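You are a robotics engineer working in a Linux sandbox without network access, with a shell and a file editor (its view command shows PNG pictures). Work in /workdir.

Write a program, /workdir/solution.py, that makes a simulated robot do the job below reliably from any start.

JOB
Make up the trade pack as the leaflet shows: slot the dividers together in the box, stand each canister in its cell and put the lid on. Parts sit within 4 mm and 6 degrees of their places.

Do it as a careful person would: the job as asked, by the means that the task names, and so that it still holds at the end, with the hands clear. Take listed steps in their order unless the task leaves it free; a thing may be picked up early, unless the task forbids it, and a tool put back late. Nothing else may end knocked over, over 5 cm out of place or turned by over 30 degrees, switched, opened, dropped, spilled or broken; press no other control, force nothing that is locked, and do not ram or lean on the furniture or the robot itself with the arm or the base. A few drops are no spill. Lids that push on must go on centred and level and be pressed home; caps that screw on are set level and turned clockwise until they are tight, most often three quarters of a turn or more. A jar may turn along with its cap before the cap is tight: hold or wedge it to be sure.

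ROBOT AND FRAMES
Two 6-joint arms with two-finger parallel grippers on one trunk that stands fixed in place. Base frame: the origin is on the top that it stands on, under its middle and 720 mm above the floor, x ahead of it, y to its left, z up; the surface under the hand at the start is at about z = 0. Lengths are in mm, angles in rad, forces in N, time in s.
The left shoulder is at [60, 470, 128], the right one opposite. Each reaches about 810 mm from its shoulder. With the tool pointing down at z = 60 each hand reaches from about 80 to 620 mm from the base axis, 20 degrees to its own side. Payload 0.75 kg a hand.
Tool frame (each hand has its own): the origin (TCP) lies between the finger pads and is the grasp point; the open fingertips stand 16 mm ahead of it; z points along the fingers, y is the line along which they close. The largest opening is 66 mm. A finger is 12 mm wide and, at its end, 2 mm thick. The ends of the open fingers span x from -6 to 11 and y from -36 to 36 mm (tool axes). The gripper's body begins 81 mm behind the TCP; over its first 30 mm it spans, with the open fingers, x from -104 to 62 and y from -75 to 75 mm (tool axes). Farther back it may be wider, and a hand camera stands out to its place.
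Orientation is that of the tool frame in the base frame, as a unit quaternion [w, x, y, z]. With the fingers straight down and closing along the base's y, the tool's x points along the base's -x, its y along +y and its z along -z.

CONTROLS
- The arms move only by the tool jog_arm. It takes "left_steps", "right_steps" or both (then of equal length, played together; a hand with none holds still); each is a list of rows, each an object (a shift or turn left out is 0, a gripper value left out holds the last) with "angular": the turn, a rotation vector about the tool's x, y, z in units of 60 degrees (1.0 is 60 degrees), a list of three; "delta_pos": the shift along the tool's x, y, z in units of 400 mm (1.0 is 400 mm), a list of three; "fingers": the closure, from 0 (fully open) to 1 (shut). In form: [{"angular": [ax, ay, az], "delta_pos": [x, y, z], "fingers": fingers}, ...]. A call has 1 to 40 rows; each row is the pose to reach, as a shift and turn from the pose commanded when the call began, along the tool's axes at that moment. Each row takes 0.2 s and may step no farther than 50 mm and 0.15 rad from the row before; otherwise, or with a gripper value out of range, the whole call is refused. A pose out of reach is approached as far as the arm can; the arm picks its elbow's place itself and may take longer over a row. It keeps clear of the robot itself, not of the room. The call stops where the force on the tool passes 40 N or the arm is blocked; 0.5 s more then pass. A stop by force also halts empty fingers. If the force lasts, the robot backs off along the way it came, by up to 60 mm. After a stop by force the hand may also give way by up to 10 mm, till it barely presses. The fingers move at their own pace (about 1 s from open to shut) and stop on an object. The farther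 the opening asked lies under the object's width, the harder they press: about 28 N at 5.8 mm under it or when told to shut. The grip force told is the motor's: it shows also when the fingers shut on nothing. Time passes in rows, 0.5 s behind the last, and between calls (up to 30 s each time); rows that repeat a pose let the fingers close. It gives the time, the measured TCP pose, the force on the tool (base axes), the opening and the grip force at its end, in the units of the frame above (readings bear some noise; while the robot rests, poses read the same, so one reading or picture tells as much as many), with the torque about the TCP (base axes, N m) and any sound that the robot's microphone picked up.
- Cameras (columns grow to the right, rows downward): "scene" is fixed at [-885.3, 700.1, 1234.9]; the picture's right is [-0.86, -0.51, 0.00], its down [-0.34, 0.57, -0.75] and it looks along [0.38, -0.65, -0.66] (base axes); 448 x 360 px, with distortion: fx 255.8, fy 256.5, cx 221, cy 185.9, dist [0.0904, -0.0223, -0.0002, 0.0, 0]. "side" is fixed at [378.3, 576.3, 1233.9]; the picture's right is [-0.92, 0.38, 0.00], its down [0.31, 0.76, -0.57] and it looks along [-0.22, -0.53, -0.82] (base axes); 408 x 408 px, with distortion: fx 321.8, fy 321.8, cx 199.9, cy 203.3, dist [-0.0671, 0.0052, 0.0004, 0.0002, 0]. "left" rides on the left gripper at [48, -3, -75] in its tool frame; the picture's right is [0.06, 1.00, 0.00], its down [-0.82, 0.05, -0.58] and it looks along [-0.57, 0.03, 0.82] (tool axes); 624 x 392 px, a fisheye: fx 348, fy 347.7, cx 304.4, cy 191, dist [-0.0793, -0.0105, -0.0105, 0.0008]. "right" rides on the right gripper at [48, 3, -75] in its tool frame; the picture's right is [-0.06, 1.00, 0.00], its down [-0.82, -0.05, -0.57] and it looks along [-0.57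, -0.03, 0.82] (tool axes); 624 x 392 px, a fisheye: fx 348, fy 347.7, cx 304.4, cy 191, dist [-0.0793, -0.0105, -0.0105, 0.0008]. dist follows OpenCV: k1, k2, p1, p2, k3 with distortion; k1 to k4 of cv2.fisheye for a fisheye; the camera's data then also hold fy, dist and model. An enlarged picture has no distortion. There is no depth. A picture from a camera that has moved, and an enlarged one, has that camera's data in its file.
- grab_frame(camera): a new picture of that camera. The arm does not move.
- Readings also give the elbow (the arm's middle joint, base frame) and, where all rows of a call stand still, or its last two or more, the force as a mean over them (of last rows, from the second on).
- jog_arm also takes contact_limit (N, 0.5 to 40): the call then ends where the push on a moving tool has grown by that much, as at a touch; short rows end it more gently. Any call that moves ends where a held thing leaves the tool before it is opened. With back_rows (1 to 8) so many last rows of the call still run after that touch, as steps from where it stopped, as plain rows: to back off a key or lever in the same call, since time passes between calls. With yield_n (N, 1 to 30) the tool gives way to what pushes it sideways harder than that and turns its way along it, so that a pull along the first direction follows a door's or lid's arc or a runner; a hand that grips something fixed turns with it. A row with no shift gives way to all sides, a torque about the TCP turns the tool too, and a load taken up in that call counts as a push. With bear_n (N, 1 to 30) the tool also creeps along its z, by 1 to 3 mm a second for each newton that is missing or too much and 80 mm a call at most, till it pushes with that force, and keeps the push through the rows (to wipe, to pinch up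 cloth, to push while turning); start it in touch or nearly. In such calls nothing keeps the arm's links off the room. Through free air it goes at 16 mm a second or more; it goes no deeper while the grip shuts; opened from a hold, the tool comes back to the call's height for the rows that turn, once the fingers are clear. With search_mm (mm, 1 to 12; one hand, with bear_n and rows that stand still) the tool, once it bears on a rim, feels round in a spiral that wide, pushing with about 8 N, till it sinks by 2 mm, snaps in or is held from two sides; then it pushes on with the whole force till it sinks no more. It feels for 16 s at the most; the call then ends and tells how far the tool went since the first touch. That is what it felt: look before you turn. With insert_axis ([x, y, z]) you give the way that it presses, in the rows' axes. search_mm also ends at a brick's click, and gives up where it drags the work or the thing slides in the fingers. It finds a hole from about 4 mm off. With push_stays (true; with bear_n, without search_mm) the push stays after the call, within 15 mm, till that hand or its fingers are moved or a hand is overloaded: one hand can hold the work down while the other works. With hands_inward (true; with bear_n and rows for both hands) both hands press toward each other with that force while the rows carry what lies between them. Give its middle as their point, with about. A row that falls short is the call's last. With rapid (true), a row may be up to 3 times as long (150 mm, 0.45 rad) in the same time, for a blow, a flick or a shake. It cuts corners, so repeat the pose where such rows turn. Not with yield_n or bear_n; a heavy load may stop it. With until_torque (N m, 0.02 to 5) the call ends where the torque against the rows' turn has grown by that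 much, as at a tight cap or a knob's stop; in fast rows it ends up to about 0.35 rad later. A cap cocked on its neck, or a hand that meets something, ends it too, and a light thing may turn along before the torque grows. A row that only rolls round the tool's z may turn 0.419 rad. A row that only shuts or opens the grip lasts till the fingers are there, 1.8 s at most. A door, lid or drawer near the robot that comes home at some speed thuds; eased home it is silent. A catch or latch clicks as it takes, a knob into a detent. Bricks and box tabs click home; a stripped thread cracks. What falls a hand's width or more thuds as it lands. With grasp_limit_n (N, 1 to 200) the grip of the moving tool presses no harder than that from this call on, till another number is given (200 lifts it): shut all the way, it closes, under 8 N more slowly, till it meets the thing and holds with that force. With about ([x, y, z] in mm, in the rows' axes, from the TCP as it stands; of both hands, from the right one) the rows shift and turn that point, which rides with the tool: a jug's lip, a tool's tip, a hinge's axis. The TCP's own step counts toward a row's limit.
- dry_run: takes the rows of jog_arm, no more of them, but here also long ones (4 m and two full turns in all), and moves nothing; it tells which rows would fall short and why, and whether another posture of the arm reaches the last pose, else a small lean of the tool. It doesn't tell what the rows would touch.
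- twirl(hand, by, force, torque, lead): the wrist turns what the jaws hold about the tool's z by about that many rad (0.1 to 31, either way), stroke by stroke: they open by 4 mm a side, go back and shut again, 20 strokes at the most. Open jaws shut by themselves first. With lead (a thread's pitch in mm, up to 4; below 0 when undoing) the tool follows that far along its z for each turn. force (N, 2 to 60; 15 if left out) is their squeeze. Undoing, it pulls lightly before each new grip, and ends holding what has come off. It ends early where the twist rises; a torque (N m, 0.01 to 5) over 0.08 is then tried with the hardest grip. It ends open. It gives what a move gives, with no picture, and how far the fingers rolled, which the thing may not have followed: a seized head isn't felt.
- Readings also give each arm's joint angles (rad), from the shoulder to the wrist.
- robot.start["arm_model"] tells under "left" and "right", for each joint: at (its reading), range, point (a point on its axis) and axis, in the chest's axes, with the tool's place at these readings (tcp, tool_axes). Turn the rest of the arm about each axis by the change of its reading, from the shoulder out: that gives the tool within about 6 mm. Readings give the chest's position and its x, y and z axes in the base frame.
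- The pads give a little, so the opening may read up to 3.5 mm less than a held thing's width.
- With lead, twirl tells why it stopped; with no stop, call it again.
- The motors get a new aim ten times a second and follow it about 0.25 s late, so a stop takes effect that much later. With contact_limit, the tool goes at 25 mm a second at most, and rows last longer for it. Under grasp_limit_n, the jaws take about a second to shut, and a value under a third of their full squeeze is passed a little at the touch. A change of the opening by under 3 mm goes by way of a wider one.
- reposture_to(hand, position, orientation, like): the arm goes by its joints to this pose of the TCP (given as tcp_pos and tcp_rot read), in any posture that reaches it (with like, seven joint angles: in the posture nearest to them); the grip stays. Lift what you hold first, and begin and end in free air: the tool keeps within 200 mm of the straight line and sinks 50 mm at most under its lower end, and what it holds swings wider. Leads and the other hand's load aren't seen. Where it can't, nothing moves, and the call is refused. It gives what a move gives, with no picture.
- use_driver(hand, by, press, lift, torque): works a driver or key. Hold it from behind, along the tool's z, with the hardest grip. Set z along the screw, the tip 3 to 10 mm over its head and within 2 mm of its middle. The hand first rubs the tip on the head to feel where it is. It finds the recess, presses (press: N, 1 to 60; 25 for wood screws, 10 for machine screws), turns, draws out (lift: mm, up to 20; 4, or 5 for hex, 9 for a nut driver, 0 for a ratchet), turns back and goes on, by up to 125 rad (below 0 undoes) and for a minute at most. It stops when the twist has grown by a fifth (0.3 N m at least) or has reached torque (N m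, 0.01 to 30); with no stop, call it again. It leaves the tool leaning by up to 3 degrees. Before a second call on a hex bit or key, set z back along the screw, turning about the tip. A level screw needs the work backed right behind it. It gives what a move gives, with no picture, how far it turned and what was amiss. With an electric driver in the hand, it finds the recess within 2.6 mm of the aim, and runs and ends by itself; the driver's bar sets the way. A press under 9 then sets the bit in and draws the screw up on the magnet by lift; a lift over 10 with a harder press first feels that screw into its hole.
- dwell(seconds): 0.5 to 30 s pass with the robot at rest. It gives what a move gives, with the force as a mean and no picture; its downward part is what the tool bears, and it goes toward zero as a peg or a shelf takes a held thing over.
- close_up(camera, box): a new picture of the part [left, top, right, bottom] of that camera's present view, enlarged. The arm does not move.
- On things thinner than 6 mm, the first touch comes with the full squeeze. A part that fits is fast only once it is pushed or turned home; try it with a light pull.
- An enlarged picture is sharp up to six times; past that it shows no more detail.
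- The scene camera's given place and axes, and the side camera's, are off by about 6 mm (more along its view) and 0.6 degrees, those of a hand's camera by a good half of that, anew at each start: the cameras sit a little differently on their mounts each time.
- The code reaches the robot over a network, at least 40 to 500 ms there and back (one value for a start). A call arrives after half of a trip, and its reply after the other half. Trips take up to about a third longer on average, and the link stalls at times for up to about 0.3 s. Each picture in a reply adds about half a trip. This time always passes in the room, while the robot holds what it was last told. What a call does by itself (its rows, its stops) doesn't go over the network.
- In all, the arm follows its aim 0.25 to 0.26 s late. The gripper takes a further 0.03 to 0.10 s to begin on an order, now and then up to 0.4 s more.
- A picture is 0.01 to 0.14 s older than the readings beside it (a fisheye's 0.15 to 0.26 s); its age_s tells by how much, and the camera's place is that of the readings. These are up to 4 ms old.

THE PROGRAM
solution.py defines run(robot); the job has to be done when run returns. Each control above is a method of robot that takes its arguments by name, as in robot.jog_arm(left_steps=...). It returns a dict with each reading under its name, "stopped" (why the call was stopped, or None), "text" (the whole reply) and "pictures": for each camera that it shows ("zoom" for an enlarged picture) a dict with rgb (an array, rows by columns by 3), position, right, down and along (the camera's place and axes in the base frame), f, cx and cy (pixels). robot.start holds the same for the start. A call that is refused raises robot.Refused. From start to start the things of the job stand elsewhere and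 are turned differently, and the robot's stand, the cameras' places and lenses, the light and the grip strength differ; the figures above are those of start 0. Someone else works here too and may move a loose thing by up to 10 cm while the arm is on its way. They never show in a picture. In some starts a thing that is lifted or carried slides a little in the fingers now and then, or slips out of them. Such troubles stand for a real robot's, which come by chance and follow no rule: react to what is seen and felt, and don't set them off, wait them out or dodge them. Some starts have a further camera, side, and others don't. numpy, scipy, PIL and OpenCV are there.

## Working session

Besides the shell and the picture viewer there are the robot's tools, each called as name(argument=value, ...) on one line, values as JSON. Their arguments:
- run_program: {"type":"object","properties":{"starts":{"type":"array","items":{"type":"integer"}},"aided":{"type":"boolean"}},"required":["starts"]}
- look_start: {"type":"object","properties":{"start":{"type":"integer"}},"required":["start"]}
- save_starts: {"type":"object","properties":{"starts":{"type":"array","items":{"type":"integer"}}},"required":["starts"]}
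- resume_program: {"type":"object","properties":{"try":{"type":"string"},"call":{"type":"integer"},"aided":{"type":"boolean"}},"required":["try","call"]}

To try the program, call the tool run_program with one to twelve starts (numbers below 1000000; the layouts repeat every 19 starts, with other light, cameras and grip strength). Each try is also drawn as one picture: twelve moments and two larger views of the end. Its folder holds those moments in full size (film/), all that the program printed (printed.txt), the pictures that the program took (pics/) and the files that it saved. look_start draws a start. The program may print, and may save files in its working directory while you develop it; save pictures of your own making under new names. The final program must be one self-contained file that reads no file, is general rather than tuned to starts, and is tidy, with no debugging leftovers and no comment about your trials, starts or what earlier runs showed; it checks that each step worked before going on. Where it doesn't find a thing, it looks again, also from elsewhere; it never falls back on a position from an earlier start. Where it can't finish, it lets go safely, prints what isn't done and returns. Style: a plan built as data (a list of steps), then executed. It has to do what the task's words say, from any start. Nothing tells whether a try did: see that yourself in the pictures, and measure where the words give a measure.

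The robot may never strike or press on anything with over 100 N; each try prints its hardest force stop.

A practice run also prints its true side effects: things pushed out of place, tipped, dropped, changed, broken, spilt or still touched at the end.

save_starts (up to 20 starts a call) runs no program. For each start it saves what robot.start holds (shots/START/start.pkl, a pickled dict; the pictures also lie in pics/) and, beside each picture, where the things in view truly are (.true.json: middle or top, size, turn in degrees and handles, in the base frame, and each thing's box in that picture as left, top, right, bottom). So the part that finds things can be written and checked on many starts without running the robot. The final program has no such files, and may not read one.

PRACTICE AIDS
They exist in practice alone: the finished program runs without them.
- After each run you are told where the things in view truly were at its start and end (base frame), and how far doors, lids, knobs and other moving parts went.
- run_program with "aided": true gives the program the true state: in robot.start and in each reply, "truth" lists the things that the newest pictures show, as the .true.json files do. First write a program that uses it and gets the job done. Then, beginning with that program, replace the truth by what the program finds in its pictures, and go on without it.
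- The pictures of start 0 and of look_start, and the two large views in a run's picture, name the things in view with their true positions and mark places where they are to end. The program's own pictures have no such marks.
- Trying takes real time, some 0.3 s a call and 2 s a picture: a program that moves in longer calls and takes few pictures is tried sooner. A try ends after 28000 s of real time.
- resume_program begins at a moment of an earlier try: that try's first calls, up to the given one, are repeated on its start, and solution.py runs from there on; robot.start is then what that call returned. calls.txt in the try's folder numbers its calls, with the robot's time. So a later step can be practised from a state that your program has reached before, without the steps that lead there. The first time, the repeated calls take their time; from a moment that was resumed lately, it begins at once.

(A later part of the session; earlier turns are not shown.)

```bash
cd /workdir && cat src/50_bench.py
```

```text
# ---------------------------------------------------------------- looking and moving about

# Poses of the left hand (x, y, z, heading, lean); the right hand's mirror them.
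PARK = (250, 420, 290, -20, 0)
SURVEY = [(170, 400, 300, 0, 5), (230, 130, 260, 80, 0), (170, 220, 300, -10, 5),
          (200, 80, 250, -30, 5), (200, 300, 280, -80, 0), (260, 250, 280, -165, 0)]
CRUISE = 122.0
MARGIN = 14.0
TOOL_SLACK = slack(2.5, 0.5)
STANDING_SLACK = slack(8, 4, 0.2, 0.1)
RIDING_SLACK = slack(1.0, 0.7, 0.5, 1.0)
HELD_SLACK = np.array([3, 0.6, 3, 1.0 * DEG, 3 * DEG, 1.0 * DEG])


def posture(arm, x, y, z, heading, lean):
    return arm.kinematics.inverse(pose((x, arm.sign * y, z), pointing(arm.sign * heading * DEG, lean * DEG)))


class Bench:
    """The robot, and what it knows of the things on its table."""

    def __init__(self, robot):
        self.robot = robot
        self.arms = [Arm(robot, side) for side in ("left", "right")]
        self.mast, self.leaflet = make_mast(), make_leaflet()
        self.box, self.lid, self.rack = make_box(), make_lid(), make_rack()
        self.canisters = [Canister(colour) for colour in ("red", "blue", "yellow") for _ in range(2)]
        self.parts = [*self.rack.riders, *self.canisters, self.lid]
        self.fixtures, self.missing = [self.mast], [self.box, self.lid, self.rack, *self.canisters]

    @property
    def things(self):
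        return [b for b in (self.box, self.rack, *self.parts) if b.carrier not in self.missing]

    @property
    def scene(self):
        return self.fixtures + self.things

    def other(self, arm):
        return self.arms[arm is self.arms[0]]

    # Looking

    def photograph(self, arm):
        return self.robot.grab_frame(camera=arm.side)["pictures"][arm.side]

    def look(self, arm, points=None):
        """A view from the hand's camera, enlarged to some points if any are given."""
        if points is None:
            picture, swivel = self.photograph(arm), np.eye(3)
        else:
            finder = View(arm.lens, None, arm.camera)
            low = (finder.size - finder.size.min()) // 2
            pixels = np.clip(finder.project(points), low, finder.size - low)
            side = int(np.clip(np.ptp(pixels, axis=0).max() + 30, 120, finder.size.min()))
            corner = np.clip((pixels.min(0) + pixels.max(0) - side) // 2, low, finder.size - low - side).astype(int)
            picture = self.robot.close_up(camera=arm.side, box=np.r_[corner, corner + side].tolist())["pictures"]["zoom"]
            swivel = arm.mount[:3, :3].T @ arm.reading[:3, :3].T @ axes_of(picture)
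        in_the_way = [b for a in self.arms for b in a.bodies if b is not arm.palm]
        view = View(picture, pose(rotation=swivel), arm.camera, arm.gains, in_the_way)
        view.arm, view.joints = arm, arm.angles
        return view

    def tune_camera(self, arm):
        """Finds how the camera sits on the hand, from where it shows the fingers, and its colour cast."""
        pictures = [arm.lens, self.photograph(arm)]
        gains = [g for g in map(white_balance, (p["rgb"] for p in pictures)) if g is not None]
        arm.gains = np.mean(gains, 0) if gains else arm.gains
        views = [View(p, None, arm.camera, arm.gains) for p in pictures]
        fit = Fit(views, arm.fingers, arm.fingers, {arm.camera: slack(5, 0.2)}, span=50)
        note("mount", to_twist(inv(arm.mount) @ arm.camera.local)[:3], *fit.support(), arm.gains)  #dev

    def survey(self):
        """Looks the table over with both hands; finds the things, and the joints' offsets from how the views agree."""
        views = []
        for arm in self.arms:
            arm.follow([posture(arm, *PARK)])
            self.tune_camera(arm)
        for arm in self.arms:
            for stop in SURVEY:
                arm.follow([posture(arm, *stop)])
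                views.append(self.look(arm))
                views[-1].attach(None)
            arm.follow([posture(arm, *PARK)])
        self.make_sense_of(views)

    def make_sense_of(self, views):
        self.leaflet.local = Ground(views).notch(*LEAFLET[:2])
        self.fixtures = [self.mast, self.leaflet]
        sightings = landmarks([self.box, self.lid, self.rack], views, self.fixtures)
        calibrate(self.arms, views, sightings)
        self.leaflet.local = Ground(views).notch(*LEAFLET[:2])
        for body in list(self.missing):
            nearby = TABLE_SPOTS[norm(TABLE_SPOTS - body.pose[:2, 3], axis=1) < 20]
            sighted = any(s.body is body for s in sightings)
            if sighted and find(body, views, self.scene, nearby) or find(body, views, self.scene):
                self.missing.remove(body)
        sightings = [Sighting(v, b, self.scene, slack(10, 3)) for v in views for b in self.things if b.parent is None]
        calibrate(self.arms, views, [s for s in sightings if s.support > 0.72 and s.count > 12])
        ground = Ground(views)
        self.leaflet.local = ground.notch(*LEAFLET[:2])
        self.fixtures.append(make_wall(ground.far_edge() - 15))
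        for arm in self.arms:
            arm.set_model(arm.q, arm.opening)
            note("offsets", arm.offsets / DEG)  #dev
        note("leaflet", self.leaflet.centre, ground.far_edge(), [b.name for b in self.missing])  #dev

    def locate(self, views, bodies, give=None):
        """Fits some bodies, their riders and the hands to fresh views; tells whether the views bear the bodies out."""
        loose = {view.arm.tool: TOOL_SLACK for view in views}
        for body in bodies:
            loose.update({rider: RIDING_SLACK for rider in body.carrier.riders})
            loose[body.carrier] = STANDING_SLACK if body.carrier.parent is None else HELD_SLACK
        loose.update(give or {})
        extras = [f for f in loose if isinstance(f, Body) and f not in bodies]
        fit = Fit(views, bodies, self.scene, loose, 32, extras)
        ratings = [(*fit.support(b), Search(views, b, self.scene).agreement(b.pose)) for b in bodies]
        note("locate", *[f"{b.name} {s:.2f}/{n}/{a:.2f} {to_twist(inv(fit.before[fit.frames.index(b)]) @ b.local)[:3].round(1)}" for b, (s, n, a) in zip(bodies, ratings)], "tools", *[to_twist(inv(p) @ f.local)[:3].round(1) for p, f in zip(fit.before[:len(views)], fit.frames)])  #dev
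        overlay(fit, views)  #dev
        if any(support < 0.5 or count < 10 or agreement < 0.3 for support, count, agreement in ratings):
            fit.undo()
            return False
        for view in views:
            view.arm.adopt()
        return True

    def review(self, view):
        """Notices things that are no longer where they were, and finds them again if the view shows them."""
        for body in self.things:
            if body.parent is None:
                (score,), (total,) = Search([view], body, self.scene).rate(body.pose[None])
                if total * norm(body.centre - view.pose[:3, 3]) ** 2 > 900 and score < 0.2 * total:
                    note("gone", body.name, body.centre, score / total)  #dev
                    self.missing.append(body)
        for body in list(self.missing):
            if find(body, [view], self.scene):
                self.missing.remove(body)

    def seek(self):
        """Looks for the missing things, first where they last were, then all over the table."""
        stops = [np.array([x, y, 40.0]) for x in (250, 450, 50) for y in (-150, 150, -400, 400)]
        for body in list(self.missing):
            last = np.r_[body.centre[:2], 40.0]
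            nearest = sorted(stops, key=lambda stop: norm(stop - last))
            for target, bearing in [(last, None), (last, 0.0), (last, np.pi / 2)] + [(stop, None) for stop in nearest]:
                if body not in self.missing:
                    break
                for arm in sorted(self.arms, key=lambda a: norm(a.kinematics.shoulder - target)):
                    if not arm.held and self.vantage(arm, target, bearing, 390):
                        self.review(self.look(arm))
                        break

    def vantage(self, arm, target, bearing=None, wanted=250):
        """Brings an empty hand to where its camera has a clear view of a point, best from along a given line."""
        options = []
        for heading, lean, distance in grid(np.arange(-180, 180, 15) * DEG, np.array([0, 15, 25]) * DEG, (250, 310, 390, 480)):
            R = pointing(heading, lean)
            eye = target - distance * R @ arm.camera.local[:3, 2]
            q = arm.solve(pose(eye - R @ arm.camera.local[:3, 3], R))
            if q is not None and eye[2] > CRUISE + 70:
                off = 0 if bearing is None else abs(wrap(heading - bearing, np.pi))
                cost = (off / 0.6) ** 2 + abs(lean - 0.26) + abs(distance - wanted) / 150 + 0.15 * abs(q - arm.q).max()
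                options.append((cost, q, eye))
        marks = target + grid((-30, 30), (-30, 30), (-20, 20))
        blockers = self.fixtures + self.other(arm).bodies[2:]
        for _, q, eye in sorted(options, key=lambda option: option[0]):
            hidden = np.min([b.depth(eye, unit(marks - eye)) for b in blockers], 0) < norm(marks - eye, axis=1)
            if hidden.mean() < 0.2 and self.gap(arm, q, OPEN) > MARGIN:
                if abs(q - arm.q).max() < 0.06 or self.travel(arm, q, OPEN):
                    return True
        return False

    # Moving

    def gap(self, arm, q, opening, load=(), without=(), alone=False):
        """How much room the arm and its load have at these joint angles."""
        points, radii = arm.points(q, opening, load)
        low, high = points.min(0) - 90, points.max(0) + 90
        bodies = [(b, 0) for b in self.things if b not in without and arm.tool not in b.chain()]
        bodies += [(b, 10) for b in self.fixtures] + [(b, 22) for b in self.other(arm).bodies if not alone]
        near = [(b, spare) for b, spare in bodies if norm(b.centre - np.clip(b.centre, low, high)) < b.reach]
        return min([50.0] + [(b.distance(points) - radii).min() - spare for b, spare in near])

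    def passable(self, arm, a, b, room):
        """Whether the way between two sets of joint angles is no tighter than its ends, or the margin."""
        count = 2 + int((abs(b - a) * (550, 550, 400, 200, 200, 110)).max() / 15)
        needed = min(MARGIN, room(a) - 2, room(b) - 2)
        return all(room(q) >= needed for q in np.linspace(a, b, count + 1)[1:-1])

    def ways_up(self, arm, q, room, load):
        """Joint angles, in order of preference, to which the arm can rise from q so as to clear all that stands."""
        T = arm.kinematics.forward(q)
        rise = max(0.0, CRUISE - arm.points(q, OPEN, load)[0][:, 2].min())
        inward = unit((arm.kinematics.shoulder - T[:3, 3]) * (1, 1, 0))
        for back, more in ((0, 0), (30, 0), (60, 0), (0, 60), (110, 10), (60, 70), (170, 50), (250, 70)):
            high = arm.solve(pose(back * inward + (0, 0, rise + more)) @ T, 0.5)
            if high is not None and room(high) > 5 and self.passable(arm, q, high, room):
                yield high

    def travel(self, arm, goal, opening=None):
        """Takes the arm up, across and down to these joint angles; tells whether there was a way."""
        load = apply(arm.held.local, arm.held.skin) if arm.held else ()
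        room = functools.partial(self.gap, arm, opening=max(arm.opening, opening or 0), load=load)
        ends = list(itertools.islice(self.ways_up(arm, goal, room, load), 6))
        for first in self.ways_up(arm, arm.q, room, load):
            for last in ends:
                if self.passable(arm, first, last, room):
                    arm.grip = arm.grip if opening is None else opening
                    arm.trim = np.zeros(6) if abs(goal - arm.q).max() > 0.5 else arm.trim
                    if not arm.follow([first, last, goal], 25.0 if arm.held else 35.0):
                        raise Trouble("the arm was stopped on its way")
                    return True
        return False

    def park(self, arm):
        return self.travel(arm, posture(arm, *PARK), OPEN)

    def approach(self, arm, poses, opening=None):
        """Travels to the first of some poses, with the other arm out of the way of them all."""
        stops = [arm.solve(T, 1.0) for T in poses]
        if any(q is None for q in stops):
            raise Trouble("it is out of reach")
        crowded = min(self.gap(arm, q, OPEN, without=self.things) - self.gap(arm, q, OPEN, without=self.things, alone=True)
                      for q in stops) < 0
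        if crowded or not self.travel(arm, stops[0], opening):
            if not (self.park(self.other(arm)) and self.travel(arm, stops[0], opening)):
                raise Trouble("there is no clear way")
```

```bash
cd /workdir && cat src/60_packer.py src/70_plan.py; cat build.py wrap.py fake.py dev.py sim.py
```

```text
# ---------------------------------------------------------------- handling the things

Grip = namedtuple("Grip", "points width opening lift")
Handling = namedtuple("Handling", "arm grasp start goal")

GRIPS = {
    "box": Grip([(0, 45, 45), (0, -45, 45)], WALL, 24, 15),
    "long divider": Grip([(0, 0, 54)], CARD, 24, 28),
    "short divider": Grip([(-22, 0, 54), (22, 0, 54)], CARD, 24, 28),
    "lid": Grip([(0, 0, 71)], HANDLE[1], 30, 15),
    **{f"{colour} canister": Grip([(0, 0, 86)], 2 * RADIUS, 60, 15) for colour in ("red", "blue", "yellow")},
}
EASY = [(0, 0.0), (10, 0.0), (20, 0.0)]
ANY = EASY + [(30, 0.0), (20, 0.5), (30, 0.5), (40, 0.5)]
HOVER = 50.0
SPARE_SPOTS = grid(np.arange(120, 481, 30), np.arange(-420, 421, 30))


def backed(T, distance):
    """The tool's pose, drawn back along its fingers."""
    return T @ pose((0, 0, -distance))


class Packer(Bench):
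    """Picks things up, sets them down and fits them into the box."""

    # Choosing

    def best_of(self, arm, part, grasp, places, opening, rise, least, stretch):
        """The one of a part's poses at which the arm handles it with most ease, or None."""
        options = []
        for place in places:
            T = place @ grasp
            stops = [arm.solve(stop, stretch) for stop in (T, backed(T, HOVER), raised(T, rise))]
            if all(q is not None for q in stops):
                room = min(self.gap(arm, q, opening, without=[part], alone=True) for q in stops)
                if room >= least:
                    strain = abs(stops[0][3]) + 0.3 * stops[0][5] ** 2
                    options.append((strain - min(room, 15) / 4, place, stops[2]))
        load = apply(inv(grasp), part.skin)
        room = functools.partial(self.gap, arm, opening=GRIPS[part.name].width, load=load, without=[part], alone=True)
        for _, place, lifted in sorted(options, key=lambda option: option[0]):
            if any(True for _ in self.ways_up(arm, lifted, room, load)):
                return place
        return None

    def handling(self, part, goals, rise, efforts=ANY):
        """An arm and a grasp that serve both where the part stands and at one of the goals, or None.

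        Efforts are pairs of how far the fingers lean (degrees) and how much of the joints' reserve may be used.
        """
        grip = GRIPS[part.name]
        arms = sorted(self.arms, key=lambda a: norm(a.kinematics.shoulder - part.centre))
        for (lean, stretch), point, arm in itertools.product(efforts, grip.points, arms):
            R = pointing(0, lean * DEG)
            grasp = pose(point - R @ PAD, R)
            start = self.best_of(arm, part, grasp, part.twins(part.pose), grip.opening, grip.lift, 4.0, stretch)
            goal = None if start is None else self.best_of(arm, part, grasp, goals, grip.width, rise, -1.0, stretch)
            if goal is not None:
                return Handling(arm, grasp, start, goal)
        return None

    def free_places(self, body, spots, yaws, room, without=()):
        """Poses on the table at which a body would have some room all round."""
        poses = flats(np.array([(*spot, yaw) for spot in spots for yaw in yaws]))
        for other in self.scene + [arm.foot for arm in self.arms]:
            if other not in (*body.family, *without):
                poses = poses[body.gaps(poses, other) > room]
        return poses

    def overreach(self, T):
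        """How far a pose lies beyond the easy reach of each hand."""
        return np.array([max(0.0, norm((T[:3, 3] - arm.kinematics.shoulder)[:2]) - 505) for arm in self.arms])

    # Single motions

    def pick_up(self, part, how):
        arm, grip = how.arm, GRIPS[part.name]
        note("== pick", part.name, arm.side, part.centre, "lean", 180 - tilt_of(how.grasp) / DEG, yaw_of(how.start) / DEG, yaw_of(how.goal) / DEG)  #dev
        part.local = part.local @ inv(part.pose) @ how.start
        self.approach(arm, [backed(part.pose @ how.grasp, d) for d in (HOVER, 0)], OPEN)
        for distance in (28, 0, None):
            view = self.look(arm)
            if not self.locate([view], [part]):
                self.missing.append(part.carrier)
                self.review(view)
                raise Trouble("it is not where it was")
            if distance == 28:
                self.review(view)
            off = (inv(part.pose @ how.grasp) @ arm.tool.pose)[:3, 3]
            arm.grip = grip.opening
            if norm(off / (2, 1, 3)) > 1 and not arm.move(backed(part.pose @ how.grasp, distance or 0), 8):
                raise Trouble("the fingers met something")
        note("grasp error", to_twist(inv(part.pose @ how.grasp) @ arm.tool.pose) / (1, 1, 1, DEG, DEG, DEG))  #dev
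        arm.set_grip(0.0)
        note("gripped", arm.opening)  #dev
        if not max(0.8, grip.width - 4.5) < arm.opening < grip.width + 2.5:
            raise Trouble("the fingers did not close on it")
        lifted = raised(part.pose, grip.lift)
        part.attach(arm.tool)
        part.local = pose((0, -apply(part.local @ how.grasp, PAD)[1], 0)) @ part.local
        arm.held = part
        if not self.carry(arm, lifted):
            raise Trouble("it did not come up")

    def carry(self, arm, goal, step=10.0, **options):
        """Moves the held part straight to a pose."""
        return arm.move(goal @ inv(arm.held.local), step, **options)

    def let_go(self, arm, carrier=None):
        part, arm.held = arm.held, None
        part.attach(carrier)
        arm.set_grip(GRIPS[part.name].width + 7)
        arm.move(backed(arm.tool.pose, HOVER), 12)

    def set_down(self, arm, place):
        part = arm.held
        self.approach(arm, [raised(place, h) @ inv(part.local) for h in (20, 0)])
        self.carry(arm, raised(place, -2), 6)
        self.let_go(arm)
        part.local = flat(*part.pose[:2, 3], 0, yaw_of(part.pose))
        arm.set_grip(OPEN)
        if not self.locate([self.look(arm)], [part]):
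            self.missing.append(part)
            raise Trouble("it does not stand where it was set down")

    def measure(self, arm, part, seat, give=None):
        """The part's pose in the frame of its seat in the box, as both hands' cameras show it."""
        points = np.concatenate([apply(b.pose, b.corners) for b in (self.box, part)])
        if not self.locate([self.look(self.other(arm), points), self.look(arm)], [self.box, part], give):
            raise Trouble("it, or the box, does not show where it should")
        miss = inv(self.box.pose @ seat) @ part.pose
        note("  miss", to_twist(miss) / (1, 1, 1, DEG, DEG, DEG), "F", arm.force, "w", arm.opening)  #dev
        record("measure", part.name, part.pose, self.box.pose, seat, arm.side)  #dev
        return to_twist(miss)

    def lower(self, arm, seat, stages):
        """Lowers the held part onto its seat, lining it up at each stage; tells whether it got all the way down."""
        part = arm.held
        miss = self.measure(arm, part, seat)
        for height, play in stages:
            for attempt in range(4):
                off = norm(miss[:2]) + abs(miss[5]) * part.reach * (part.period > 1) / 2
                if abs(miss[2] - height) < 7 and off < play + 0.15 * attempt and norm(miss[3:5]) < 2 * DEG:
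                    break
                self.carry(arm, raised(self.box.pose @ seat, height), 8, contact_limit=25)
                miss = self.measure(arm, part, seat)
                if miss[2] > height + 8:
                    return False
        for press in (3, 6):
            self.carry(arm, raised(self.box.pose @ seat, -press), 8, contact_limit=25)
            if self.measure(arm, part, seat)[2] < 1.5:
                return True
        return False

    def insert(self, arm, seat, stages):
        part = arm.held
        self.approach(arm, [raised(self.box.pose @ seat, h) @ inv(part.local) for h in (stages[0][0], 0)])
        bearing = yaw_of(part.pose) + (np.pi / 4 if part is self.lid else np.pi / 2)
        if not self.vantage(self.other(arm), apply(self.box.pose, (*seat[:2, 3] / 2, 70)), bearing):
            raise Trouble("the other hand gets no view of the box")
        for _ in range(3):
            if self.lower(arm, seat, stages):
                break
            note("JAM")  #dev
            self.carry(arm, raised(self.box.pose @ seat, stages[0][0]))
        else:
            raise Trouble("it does not go in")
        self.let_go(arm, self.box)
        miss = self.measure(arm, part, seat, {part: slack(2, 2)})
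        if norm(apply(from_twist(miss), part.middle) - part.middle) > 3.5 or norm(miss[3:5]) > 5 * DEG:
            raise Trouble("it does not sit in its place")
        part.home = seat

    # Steps

    def shift(self, part, serves):
        """Moves a part to the nearest free place on the table that serves; tells whether there was one."""
        before = part.local
        places = self.free_places(part, SPARE_SPOTS, np.arange(0, part.period, 30 * DEG), 32)
        costs = [norm((T - before)[:3, 3]) + 5 * self.overreach(T).min() for T in places]
        for place in places[np.argsort(costs)[:400]]:
            part.local = place
            good, part.local = serves(), before
            how = good and self.handling(part, part.twins(place), 20)
            if how:
                self.pick_up(part, how)
                self.set_down(how.arm, how.goal)
                return True
        return False

    def bring_box(self):
        """Moves the empty box, and first what stands in the way, if it is too far from either hand."""
        box, now = self.box, self.box.pose
        loose = [b for b in self.things if b in (*self.canisters, self.lid)]
        spots = grid(np.arange(150, 321, 20), np.arange(-80, 81, 20))
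        places = self.free_places(box, spots, yaw_of(now) + np.arange(-80, 81, 20) * DEG, 20, loose)
        in_the_way = np.transpose([box.gaps(places, b) < 18 for b in loose])
        costs = [self.overreach(T).sum() + 40 + 45 * count + 0.1 * norm((T - now)[:3, 3]) + 8 * abs(yaw_of(inv(now) @ T))
                 for T, count in zip(places, in_the_way.sum(1))]
        for k in np.argsort(costs):
            if costs[k] >= self.overreach(now).sum():
                return
            blockers = list(itertools.compress(loose, in_the_way[k]))
            note("box to", places[k][:2, 3], yaw_of(places[k]) / DEG, costs[k], self.overreach(now), len(blockers))  #dev
            if all(self.shift(b, lambda b=b: box.gaps(places[[k]], b)[0] > 32) for b in blockers):
                how = self.handling(box, box.twins(places[k]), 20)
                if how:
                    self.pick_up(box, how)
                    self.set_down(how.arm, how.goal)
                    return

    def fit_part(self, name, place, stages):
        seat = flat(*place[:3], place[3] * DEG)
        seats = [seat @ flat(yaw=yaw) for yaw in np.arange(0, 360, 90 if "canister" in name else 180) * DEG]
        parts = [p for p in self.things if p.name == name and p.home is None]
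        parts.sort(key=lambda p: norm(p.centre - self.box.centre))

        def way_in(part, efforts=EASY):
            return self.handling(part, [self.box.pose @ s for s in seats], stages[0][0], efforts)

        for efforts, shift in ((EASY, False), (EASY, True), (ANY, False)):
            for part in parts:
                if shift and not (part.parent is None and self.shift(part, functools.partial(way_in, part))):
                    continue
                how = way_in(part, efforts)
                if how:
                    seat = inv(self.box.pose) @ how.goal
                    self.pick_up(part, how)
                    self.insert(how.arm, seat, stages)
                    return
        raise Trouble("no hand can take it to its place")

    def stand_clear(self):
        for arm in self.arms + self.arms[:1]:
            self.park(arm)


# ---------------------------------------------------------------- the plan

Step = namedtuple("Step", "words action details")

CELL = 22.4


def build_plan():
    """The leaflet's steps. Places are x, y, z and yaw in the box's frame; stages are heights to stop and look at."""
    plan = [Step("box within reach of both hands", Packer.bring_box, ()),
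            Step("long divider in the box", Packer.fit_part, ("long divider", (0, 0, FLOOR, 0), ((76, 3), (61, 1), (40, 3))))]
    for side, word in ((1, "first"), (-1, "second")):
        plan.append(Step(f"{word} short divider slotted in", Packer.fit_part,
                         ("short divider", (side * CELL, 0, FLOOR, 90), ((80, 2.5), (61, 1), (40, 3), (18, 4)))))
    for colour, column in (("yellow", 0), ("red", 2), ("blue", -2)):
        for side, word in ((1, "first"), (-1, "second")):
            plan.append(Step(f"{word} {colour} canister in its cell", Packer.fit_part,
                             (f"{colour} canister", (side * column * CELL, side * CELL, FLOOR, 45), ((108, 3), (75, 1), (50, 4)))))
    plan.append(Step("lid on", Packer.fit_part, ("lid", (0, 0, 42, 0), ((70, 2.5), (24, 1)))))
    plan.append(Step("hands clear", Packer.stand_clear, ()))
    return plan


def run(robot):
    packer = Packer(robot)
    packer.survey()
    for step in build_plan():
        for _ in range(3):
            try:
                packer.seek()
                step.action(packer, *step.details)
                break
            except Trouble as trouble:
                print(f"{step.words}: {trouble}.")
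                note("TROUBLE", trouble)  #dev
                if any(arm.held for arm in packer.arms):
                    for arm in packer.arms: packer.look(arm)
                    return
        else:
            return
import glob,sys
src=''.join(open(f).read() for f in sorted(glob.glob('/workdir/src/[0-8]*.py')))
if sys.argv[1:]!=['final']:
    for a in sys.argv[1:]: src+='\n\n'+open(a).read()
    src+='\n\n'+open('/workdir/wrap.py').read()
else: src=''.join(l for l in src.splitlines(True) if not l.rstrip().endswith('#dev'))
open('/workdir/solution.py','w').write(src);compile(src,'s','exec');print(len(src.split('\n')),'lines')
import pickle, time, traceback
_run = run
class _Rec:
    def __init__(s, robot): s._r = robot; s.start = robot.start; s.Refused = robot.Refused; s.log = [('start', {}, robot.start)]
    def __getattr__(s, name):
        def call(**kw):
            r = getattr(s._r, name)(**kw); s.log.append((name, kw, r))
            if r.get('stopped') or 'out of reach' in r['text'] or 'sound' in r['text'] or 'heard' in r['text']:
                note('!!', [l for l in r['text'].split('\n') if not l.startswith(('left_', 'right_', 'chest', 'clock', 'left joints', 'right joints'))])
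            return r
        return call
_NOTES = []
def note(*a):
    _NOTES.append('[%d] ' % (len(_REC.log) - 1) + ' '.join(str(np.round(x, 2)) if isinstance(x, (float, np.ndarray)) else str(x) for x in a))
_DATA = []
def record(*a): _DATA.append((len(_REC.log) - 1,) + a)
_SHOTS = [0]
def overlay(fit, views):
    for v in views:
        im = cv2.resize(v.rgb[..., ::-1].clip(0, 255).astype(np.uint8), None, fx=1.5, fy=1.5)
        for o in fit.outlines:
            if o.view is v:
                now, pts, _ = o.offsets(); pl, w = o.match(now, 1.)
                for p, ww, bd in zip(v.project(pts), w, o.border): cv2.circle(im, tuple(np.round(((p + .5) * 1.5 - .5) * 16).astype(int)), 18, ((0, 255, 0) if bd else (255, 255, 0)) if ww > .12 else (255, 0, 255), -1, cv2.LINE_AA, 4)
        cv2.imwrite('o%03d_%s.jpg' % (len(_REC.log) - 1, v.arm.side[0]), im)
def run(robot):
    global _REC
    np.set_printoptions(precision=2, suppress=True, linewidth=200)
    _REC = _Rec(robot); t = time.time(); c = time.process_time()
    try: _run(_REC)
    finally:
        print('real %.0f s cpu %.0f s' % (time.time() - t, time.process_time() - c))
        for _, _, r in _REC.log:
            for p in r.get('pictures', {}).values():
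                if isinstance(p['rgb'], np.ndarray): p['rgb'] = cv2.imencode('.webp', p['rgb'][..., ::-1], [cv2.IMWRITE_WEBP_QUALITY, 101])[1].tobytes()
        pickle.dump(_REC.log, open('log.pkl', 'wb')); pickle.dump(_DATA, open('data.pkl', 'wb')); open('notes.txt', 'w').write('\n'.join(_NOTES) + '\n')
# offline planner test: perfect robot, no vision. usage: fake.py seeds... (seed<19: true layout, else random)
from dev import *
import dev
class Fake:
    class Refused(Exception): pass
    def __init__(s,st):
        s.start=st;s.K={h:Kinematics(st,h) for h in ('left','right')};s.rows=0;s.calls=0;s.r=dict(st);s.P=None
        s.C={h:s.K[h].forward(np.array(st[h+'_joint angles'])[JOINTS]-REST_LAG) for h in s.K}
    def jog_arm(s,**kw):
        h='left' if 'left_steps' in kw else 'right';prev=np.eye(4);s.calls+=1
        for row in kw[h+'_steps']:
            T=from_twist(np.r_[np.array(row['delta_pos'])*400,np.array(row['angular'])*60*DEG]);d=to_twist(inv(prev)@T);prev=T;s.rows+=1
            assert norm(d[:3])<=50 and norm(d[3:])<=.15,d
        s.C[h]=s.C[h]@T;a=[a for a in s.P.arms if a.side==h][0];q=s.K[h].inverse(s.C[h])+a.lag-FRICTION_LAG*a.drag;T=s.K[h].forward(q);x=Rotation.from_matrix(T[:3,:3]).as_quat()
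        w=66*(1-row['fingers'])
        if w<1: w=GRIPS[(a.held or min([b for b in s.P.things if b.name!='rack'],key=lambda b:b.distance(apply(T,PAD)))).name].width
        s.r.update({h+'_tcp_pos':T[:3,3],h+'_tcp_rot':x[[3,0,1,2]],h+'_joint angles':np.insert(q,2,0),h+'_grip_width':w,'stopped':None,'text':''});return s.r
    def dwell(s,**kw): return s.r
class Blind(Packer):
    def look(s,*a): return None
    def locate(s,*a,**k): return True
    def review(s,*a): pass
def layout(seed,P):
    rng=np.random.default_rng(seed);TB=true_bodies(truth(seed%19));put=lambda b,T:setattr(b,'local',T)
    lf=[b for b in TB if b.name=='leaflet'];P.leaflet.local=lf[0].local if lf else flat(*{2:(530,-45),3:(555,7)}[seed%19],0,-92*DEG)
    P.fixtures=[P.mast,P.leaflet,make_wall(apply(P.leaflet.pose,P.leaflet.corners)[:,0].max())];P.missing=[]
    for b in [P.box,P.rack,P.lid,*P.canisters]:
        t=next(t for t in TB if t.name==b.name);TB.remove(t);b.local=t.local
    if seed>=19:
        for b in [P.box,P.rack,P.lid,*P.canisters]*2:
            for _ in range(30):
                T=flat(*(b.pose[:2,3]+rng.normal(0,30,2)),0,yaw_of(b.pose)+rng.normal(0,.15 if b is P.rack else 1))
                d=[norm((T[:3,3]-a.kinematics.shoulder)[:2]) for a in P.arms]
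                if min(d)<(595 if b not in (P.box,P.rack) else 550 if b is P.box else 470) and min(d)>150 and T[0,3]>-40 and all(b.gaps(T[None],o)[0]>25 for o in P.scene+[a.foot for a in P.arms] if o not in b.family): b.local=T;break
if __name__=='__main__':
  for seed in map(int,sys.argv[1:]):
    R=Fake(start(seed%19));P=R.P=Blind(R);layout(seed,P);N=[];dev.note=lambda *a:N.append(a);t=time.time()
    for a in P.arms: a.follow([posture(a,*PARK)])
    res='ok'
    for st in build_plan():
        if st.action in (getattr(Packer,'survey'),): continue
        try: st.action(P,*st.details)
        except Trouble as e: res=f'FAIL {st.words}: {e}';break
    print(seed,res,f'{time.time()-t:.0f}s rows {R.rows} box',P.box.pose[:2,3].round(),round(yaw_of(P.box.pose)/DEG),' '.join(f'{n[1][:2]}{n[2][0].upper()}{round(n[5]) or ""}' for n in N if n[0]=='== pick'),flush=True)
import glob,pickle,sys,time
for f in sorted(glob.glob('/workdir/src/[0-8]*.py')): exec(compile(open(f).read(),f,'exec'))
note=print
def record(*a): pass
def overlay(*a): pass
from truth import *
from mont import mont
np.set_printoptions(precision=2,suppress=True,linewidth=200)
def cam_pose(p): return pose(p['position'],Rotation.from_matrix(np.array([p['right'],p['down'],p['along']]).T).as_matrix())
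def true_bodies(T):
    B=[]
    for t in T:
        n=t['name']
        b={'trade box':make_box,'trade box lid':make_lid,'divider rack':make_rack,'leaflet':make_leaflet,'long divider':lambda:make_divider(LONG),'short divider':lambda:make_divider(SHORT)}.get(n,lambda:Canister(n.split()[0]))()
        b.local=flat(*t['centre'][:2],t['foot_top_z'][0],t['yaw']*DEG);B.append(b)
    return B
def draw(view,bodies,scene,k=2):
    im=cv2.resize(view.rgb[...,::-1].clip(0,255).astype(np.uint8),None,fx=k,fy=k,interpolation=cv2.INTER_CUBIC)
    for b in bodies:
        o=Outline(view,b,scene,4)
        if not o.count: continue
        pl,w=o.match(np.zeros(o.count),1.)
        for p,ww,bd in zip(o.pixels,w,o.border):
            cv2.circle(im,tuple(np.round(((p+.5)*k-.5)*16).astype(int)),20,((0,255,0) if bd else (255,255,0)) if ww>.12 else (255,0,255),-1,cv2.LINE_AA,4)
    return im
def rectify(view,T,xr,yr,s=6):
    xs=np.arange(xr[0],xr[1],1/s);ys=np.arange(yr[1],yr[0],-1/s)
    P=np.stack([*np.meshgrid(xs,ys),np.zeros((len(ys),len(xs)))],-1)
    im=View.sample(view.rgb,view.project(apply(T,P)))[...,::-1].clip(0,255).astype(np.uint8).copy()
    for x in range(int(np.ceil(xr[0]/5))*5,int(xr[1]),5):
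        for y in range(int(np.ceil(yr[0]/5))*5,int(yr[1]),5):
            u,v=round((x-xr[0])*s),round((yr[1]-y)*s);cv2.circle(im,(u,v),1 if x%10==0 and y%10==0 else 0,(0,0,255),-1)
            if x%10==0 and y==0: cv2.putText(im,str(x),(u,v),0,.35,(0,255,255))
            if y%10==0 and x==0: cv2.putText(im,str(y),(u,v),0,.35,(0,255,255))
    return im
def load_pic(path):
    import json
    p=json.load(open(path+'.json'));p['rgb']=cv2.imread(path+'.png')[...,::-1].copy();return p
def load(path):
    log=pickle.load(open(path+'/log.pkl','rb'))
    for _,_,r in log:
        for p in r.get('pictures',{}).values():
            if isinstance(p['rgb'],bytes): p['rgb']=cv2.imdecode(np.frombuffer(p['rgb'],np.uint8),1)[...,::-1].copy()
    return log
class Stub:
    class Refused(Exception): pass
    def __init__(s,st): s.start=st

def survey_views(L):
    """replays a probe log: arms, and views with .arm/.angles"""
    arms={s:Arm(Stub(L[0][2]),s) for s in ('left','right')};V=[];mast=make_mast()
    for m,kw,r in L:
        if 'left_tcp_pos' in r:
            for a in arms.values(): a.read(r)
        if m=='grab_frame':
            a=arms[kw['camera']];p=r['pictures'][a.side];V.append((a,p,{k:(b.q,b.opening) for k,b in arms.items()}))
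    for a in arms.values():
        P=[p for b,p,_ in V if b is a];a.gains=np.median([g for p in P if (g:=white_balance(p['rgb'])) is not None],0)
        c=a.camera.local;f=Fit([View(p,None,a.camera,a.gains) for p in P],a.fingers,a.fingers,{a.camera:slack(5,.2)},span=40)
        a.mount_info=(to_twist(inv(c)@a.camera.local)[:3],f.support())
    out=[]
    for a,p,st in V:
        for k,b in arms.items(): b.set_model(*st[k])
        v=View(p,a.camera.pose,None,a.gains,[x for b in arms.values() for x in b.bodies if x is not a.palm]+[mast]);v.arm,v.joints=a,st[a.side][0];out.append(v)
    return arms,out
def log_truth(L):
    T={}
    for m,kw,r in L:
        for t in r.get('truth',[]) or []: T[(t['name'],tuple(np.round(np.array(t['centre'])/5)))]=t
    return list(T.values())
class Replay:
    """feeds a logged run back to the program (valid while it makes the same calls)"""
    class Refused(Exception): pass
    class End(BaseException): pass
    def __init__(s,L): s.L=L;s.start=L[0][2];s.i=0
    def __getattr__(s,name):
        def call(**kw):
            s.i+=1
            if s.i>=len(s.L) or s.L[s.i][0]!=name: raise Replay.End(s.i)
            return s.L[s.i][2]
        return call
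# offline: survey from a probe log, then check that every step has a handling
from dev import *
import dev
def bench_from(s,quiet=True):
    L=load(sorted(glob.glob(f'runs/*_start{s}'))[0]);arms,V=survey_views(L)
    P=Packer(Stub(L[0][2]));P.arms=list(arms.values())
    if quiet: dev.note=lambda *a:None
    t=time.time();P.make_sense_of(V);dev.note=print;return P,L,V,time.time()-t
if __name__=='__main__':
  for s in sys.argv[1:]:
    P,L,V,t=bench_from(s);TB=true_bodies(log_truth(L));out=[]
    for b in P.things:
        c=min([t for t in TB if t.name==b.name],key=lambda t:norm(t.centre-b.centre));d=(b.centre-c.centre)[:2];out.append(f'{b.name[:3]} {d[0]:.0f},{d[1]:.0f}')
    print(s,round(t),[b.name for b in P.missing],'|'.join(out))
```

```bash
cd /workdir && python3 build.py
```

```text
1547 lines
```

run_program(starts=[0,10,11,12,13,15], aided=true)

```text
start 0: the program ran to its end; ended at 727 s after 365 calls; force stops 0; side effects: none; picture: runs/011_start0/film.png
truly, at the start (base frame, mm): trade box middle [158.0, 101.0, 29.0], turned 93.0 degrees; long divider middle [457.0, 257.0, 40.0], turned -108.0 degrees; short divider middle [414.0, 271.0, 40.0], turned -108.0 degrees; short divider middle [371.0, 284.0, 40.0], turned -108.0 degrees; red canister middle [327.0, -140.0, 47.0], turned 7.0 degrees; red canister middle [388.0, -221.0, 47.0], turned -35.0 degrees; yellow canister middle [450.0, -240.0, 47.0], turned 0.0 degrees; yellow canister middle [112.0, -269.0, 47.0], turned 16.0 degrees; blue canister middle [554.0, -165.0, 47.0], turned -80.0 degrees; blue canister middle [246.0, -233.0, 47.0], turned 27.0 degrees; trade box lid middle [394.0, 23.0, 42.0], turned -144.0 degrees; divider rack middle [414.0, 271.0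, 12.0], turned -108.0 degrees; leaflet middle [614.0, 134.0, 133.0], turned -89.0 degrees
truly, at the end (base frame, mm): trade box middle [152.0, 10.0, 29.0], turned 95.0 degrees; long divider middle [152.0, 10.0, 38.0], turned -85.0 degrees; short divider middle [150.0, 33.0, 38.0], turned 5.0 degrees; short divider middle [154.0, -12.0, 38.0], turned 5.0 degrees; red canister middle [178.0, -32.0, 51.0], turned 13.0 degrees; red canister middle [127.0, 53.0, 51.0], turned -16.0 degrees; yellow canister middle [130.0, 8.0, 51.0], turned 126.0 degrees; yellow canister middle [175.0, 12.0, 51.0], turned -7.0 degrees; blue canister middle [135.0, -37.0, 51.0], turned -59.0 degrees; blue canister middle [172.0, 56.0, 51.0], turned 30.0 degrees; trade box lid middle [151.0, 9.0, 85.0], turned 95.0 degrees; divider rack middle [411.0, 272.0, 12.0], turned -108.0 degrees
real 809 s cpu 100 s

start 10: the program ran to its end; ended at 138 s after 56 calls; force stops 0; side effects: trd long is still touched; picture: runs/011_start10/film.png
truly, at the start (base frame, mm): trade box middle [292.0, -18.0, 29.0], turned 27.0 degrees; long divider middle [265.0, 178.0, 40.0], turned -102.0 degrees; short divider middle [221.0, 187.0, 40.0], turned -102.0 degrees; short divider middle [176.0, 196.0, 40.0], turned -102.0 degrees; red canister middle [225.0, -294.0, 47.0], turned 152.0 degrees; red canister middle [130.0, -275.0, 47.0], turned 108.0 degrees; yellow canister middle [152.0, -123.0, 47.0], turned -129.0 degrees; yellow canister middle [168.0, 47.0, 47.0], turned 104.0 degrees; blue canister middle [177.0, -392.0, 47.0], turned -140.0 degrees; blue canister middle [292.0, -179.0, 47.0], turned -30.0 degrees; trade box lid middle [434.0, -325.0, 42.0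], turned -123.0 degrees; divider rack middle [221.0, 187.0, 12.0], turned -102.0 degrees; leaflet middle [494.0, 60.0, 133.0], turned -90.0 degrees
truly, at the end (base frame, mm): trade box middle [293.0, -19.0, 29.0], turned 27.0 degrees; long divider middle [292.0, -20.0, 38.0], turned -153.0 degrees; short divider middle [219.0, 187.0, 40.0], turned -102.0 degrees; short divider middle [175.0, 197.0, 40.0], turned -102.0 degrees; red canister middle [225.0, -294.0, 47.0], turned 152.0 degrees; red canister middle [130.0, -275.0, 47.0], turned 108.0 degrees; yellow canister middle [152.0, -123.0, 47.0], turned -129.0 degrees; yellow canister middle [168.0, 47.0, 47.0], turned 104.0 degrees; blue canister middle [177.0, -392.0, 47.0], turned -140.0 degrees; blue canister middle [292.0, -179.0, 47.0], turned -30.0 degrees; trade box lid middle [434.0, -325.0, 42.0], turned -123.0 degrees; leaflet middle [494.0, 60.0, 133.0], turned -90.0 degrees; divider rack middle [219.0, 187.0, 12.0], turned -102.0 degrees
long divider in the box: it, or the box, does not show where it should.
real 172 s cpu 27 s

start 11: the program ran to its end; ended at 532 s after 313 calls; force stops 0; side effects: none; picture: runs/011_start11/film.png
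truly, at the start (base frame, mm): trade box middle [288.0, 110.0, 29.0], turned 171.0 degrees; long divider middle [372.0, 325.0, 40.0], turned -87.0 degrees; short divider middle [327.0, 322.0, 40.0], turned -87.0 degrees; short divider middle [283.0, 320.0, 40.0], turned -87.0 degrees; red canister middle [151.0, -175.0, 47.0], turned -13.0 degrees; red canister middle [133.0, -25.0, 47.0], turned -85.0 degrees; yellow canister middle [226.0, -125.0, 47.0], turned 65.0 degrees; yellow canister middle [245.0, -208.0, 47.0], turned -151.0 degrees; blue canister middle [164.0, 192.0, 47.0], turned 3.0 degrees; blue canister middle [131.0, -331.0, 47.0], turned 110.0 degrees; trade box lid middle [511.0, -182.0, 42.0], turned -171.0 degrees; divider rack middle [327.0, 322.0, 12.0], turned -87.0 degrees; leaflet middle [529.0, 161.0, 133.0], turned -95.0 degrees
truly, at the end (base frame, mm): trade box middle [258.0, -3.0, 29.0], turned 171.0 degrees; long divider middle [259.0, -3.0, 38.0], turned -10.0 degrees; short divider middle [236.0, 1.0, 38.0], turned -99.0 degrees; short divider middle [281.0, -7.0, 38.0], turned -99.0 degrees; red canister middle [211.0, -17.0, 51.0], turned 39.0 degrees; red canister middle [307.0, 11.0, 51.0], turned -81.0 degrees; yellow canister middle [264.0, 19.0, 51.0], turned 41.0 degrees; yellow canister middle [257.0, -26.0, 51.0], turned -167.0 degrees; blue canister middle [219.0, 27.0, 51.0], turned 23.0 degrees; blue canister middle [300.0, -33.0, 51.0], turned 86.0 degrees; trade box lid middle [511.0, -182.0, 42.0], turned -171.0 degrees; leaflet middle [529.0, 161.0, 133.0], turned -95.0 degrees; divider rack middle [328.0, 322.0, 12.0], turned -87.0 degrees
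lid on: there is no clear way.
lid on: there is no clear way.
lid on: there is no clear way.
real 656 s cpu 81 s

start 12: the program ran to its end; ended at 203 s after 123 calls; force stops 0; side effects: trd short0 is still touched; picture: runs/011_start12/film.png
truly, at the start (base frame, mm): trade box middle [264.0, 18.0, 29.0], turned 164.0 degrees; long divider middle [407.0, 213.0, 40.0], turned -94.0 degrees; short divider middle [362.0, 217.0, 40.0], turned -94.0 degrees; short divider middle [317.0, 220.0, 40.0], turned -94.0 degrees; red canister middle [336.0, -135.0, 47.0], turned 29.0 degrees; red canister middle [281.0, -322.0, 47.0], turned 110.0 degrees; yellow canister middle [406.0, -167.0, 47.0], turned 22.0 degrees; yellow canister middle [418.0, -65.0, 47.0], turned 172.0 degrees; blue canister middle [108.0, -148.0, 47.0], turned 6.0 degrees; blue canister middle [393.0, -318.0, 47.0], turned 34.0 degrees; trade box lid middle [549.0, -273.0, 42.0], turned 43.0 degrees; divider rack middle [362.0, 217.0, 12.0], turned -94.0 degrees; leaflet middle [644.0, 60.0, 133.0], turned -90.0 degrees
truly, at the end (base frame, mm): trade box middle [262.0, 15.0, 29.0], turned 163.0 degrees; long divider middle [263.0, 15.0, 38.0], turned -17.0 degrees; short divider middle [241.0, 22.0, 56.0], turned -107.0 degrees; short divider middle [284.0, 9.0, 38.0], turned -106.0 degrees; red canister middle [336.0, -135.0, 47.0], turned 29.0 degrees; red canister middle [281.0, -322.0, 47.0], turned 110.0 degrees; yellow canister middle [406.0, -167.0, 47.0], turned 22.0 degrees; yellow canister middle [418.0, -65.0, 47.0], turned 172.0 degrees; blue canister middle [108.0, -148.0, 47.0], turned 6.0 degrees; blue canister middle [393.0, -318.0, 47.0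], turned 34.0 degrees; trade box lid middle [549.0, -273.0, 42.0], turned 43.0 degrees; divider rack middle [361.0, 217.0, 12.0], turned -94.0 degrees; leaflet middle [644.0, 60.0, 133.0], turned -90.0 degrees
second short divider slotted in: it, or the box, does not show where it should.
real 270 s cpu 39 s

start 13: the program ran to its end; ended at 485 s after 314 calls; force stops 0; side effects: trd blue1 is still touched; picture: runs/011_start13/film.png
truly, at the start (base frame, mm): trade box middle [379.0, 114.0, 29.0], turned 12.0 degrees; long divider middle [240.0, 200.0, 40.0], turned -102.0 degrees; short divider middle [196.0, 210.0, 40.0], turned -102.0 degrees; short divider middle [152.0, 219.0, 40.0], turned -102.0 degrees; red canister middle [321.0, -304.0, 47.0], turned -29.0 degrees; red canister middle [78.0, -266.0, 47.0], turned -176.0 degrees; yellow canister middle [103.0, -98.0, 47.0], turned -165.0 degrees; yellow canister middle [147.0, 35.0, 47.0], turned 178.0 degrees; blue canister middle [370.0, -13.0, 47.0], turned 88.0 degrees; blue canister middle [254.0, 54.0, 47.0], turned 38.0 degrees; trade box lid middle [335.0, -161.0, 42.0], turned -101.0 degrees; divider rack middle [196.0, 210.0, 12.0], turned -102.0 degrees; leaflet middle [581.0, 155.0, 133.0], turned -91.0 degrees
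truly, at the end (base frame, mm): trade box middle [250.0, -3.0, 29.0], turned -9.0 degrees; long divider middle [250.0, -3.0, 38.0], turned -9.0 degrees; short divider middle [272.0, -6.0, 38.0], turned -99.0 degrees; short divider middle [228.0, 1.0, 38.0], turned -99.0 degrees; red canister middle [299.0, 12.0, 51.0], turned 68.0 degrees; red canister middle [201.0, -19.0, 51.0], turned -139.0 degrees; yellow canister middle [246.0, -25.0, 51.0], turned 174.0 degrees; yellow canister middle [254.0, 20.0, 51.0], turned -159.0 degrees; blue canister middle [370.0, -13.0, 47.0], turned 88.0 degrees; blue canister middle [208.0, 25.0, 51.0], turned 27.0 degrees; trade box lid middle [335.0, -161.0, 42.0], turned -101.0 degrees; divider rack middle [197.0, 209.0, 12.0], turned -102.0 degrees; leaflet middle [581.0, 155.0, 133.0], turned -91.0 degrees
second short divider slotted in: it is not where it was.
first blue canister in its cell: it, or the box, does not show where it should.
real 589 s cpu 78 s

start 15: the program ran to its end; ended at 208 s after 107 calls; force stops 0; side effects: trd short1 is still touched; picture: runs/011_start15/film.png
truly, at the start (base frame, mm): trade box middle [213.0, 73.0, 29.0], turned 21.0 degrees; long divider middle [257.0, 326.0, 40.0], turned -62.0 degrees; short divider middle [217.0, 305.0, 40.0], turned -62.0 degrees; short divider middle [177.0, 283.0, 40.0], turned -62.0 degrees; red canister middle [75.0, -190.0, 47.0], turned -62.0 degrees; red canister middle [337.0, 12.0, 47.0], turned -141.0 degrees; yellow canister middle [411.0, -109.0, 47.0], turned -117.0 degrees; yellow canister middle [251.0, -48.0, 47.0], turned 82.0 degrees; blue canister middle [406.0, 83.0, 47.0], turned -38.0 degrees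; blue canister middle [325.0, -111.0, 47.0], turned 106.0 degrees; trade box lid middle [547.0, -188.0, 42.0], turned 165.0 degrees; leaflet middle [568.0, 185.0, 133.0], turned -96.0 degrees; divider rack middle [217.0, 305.0, 12.0], turned -62.0 degrees
truly, at the end (base frame, mm): trade box middle [167.0, 18.0, 29.0], turned -158.0 degrees; long divider middle [167.0, 17.0, 38.0], turned -158.0 degrees; short divider middle [217.0, 305.0, 40.0], turned -62.0 degrees; short divider middle [146.0, 9.0, 38.0], turned -68.0 degrees; red canister middle [75.0, -190.0, 47.0], turned -62.0 degrees; red canister middle [337.0, 12.0, 47.0], turned -141.0 degrees; yellow canister middle [411.0, -109.0, 47.0], turned -117.0 degrees; yellow canister middle [251.0, -48.0, 47.0], turned 82.0 degrees; blue canister middle [406.0, 83.0, 47.0], turned -38.0 degrees; blue canister middle [325.0, -111.0, 47.0], turned 106.0 degrees; trade box lid middle [547.0, -188.0, 42.0], turned 165.0 degrees; divider rack middle [217.0, 305.0, 12.0], turned -62.0 degrees
first short divider slotted in: it, or the box, does not show where it should.
real 260 s cpu 33 s
```

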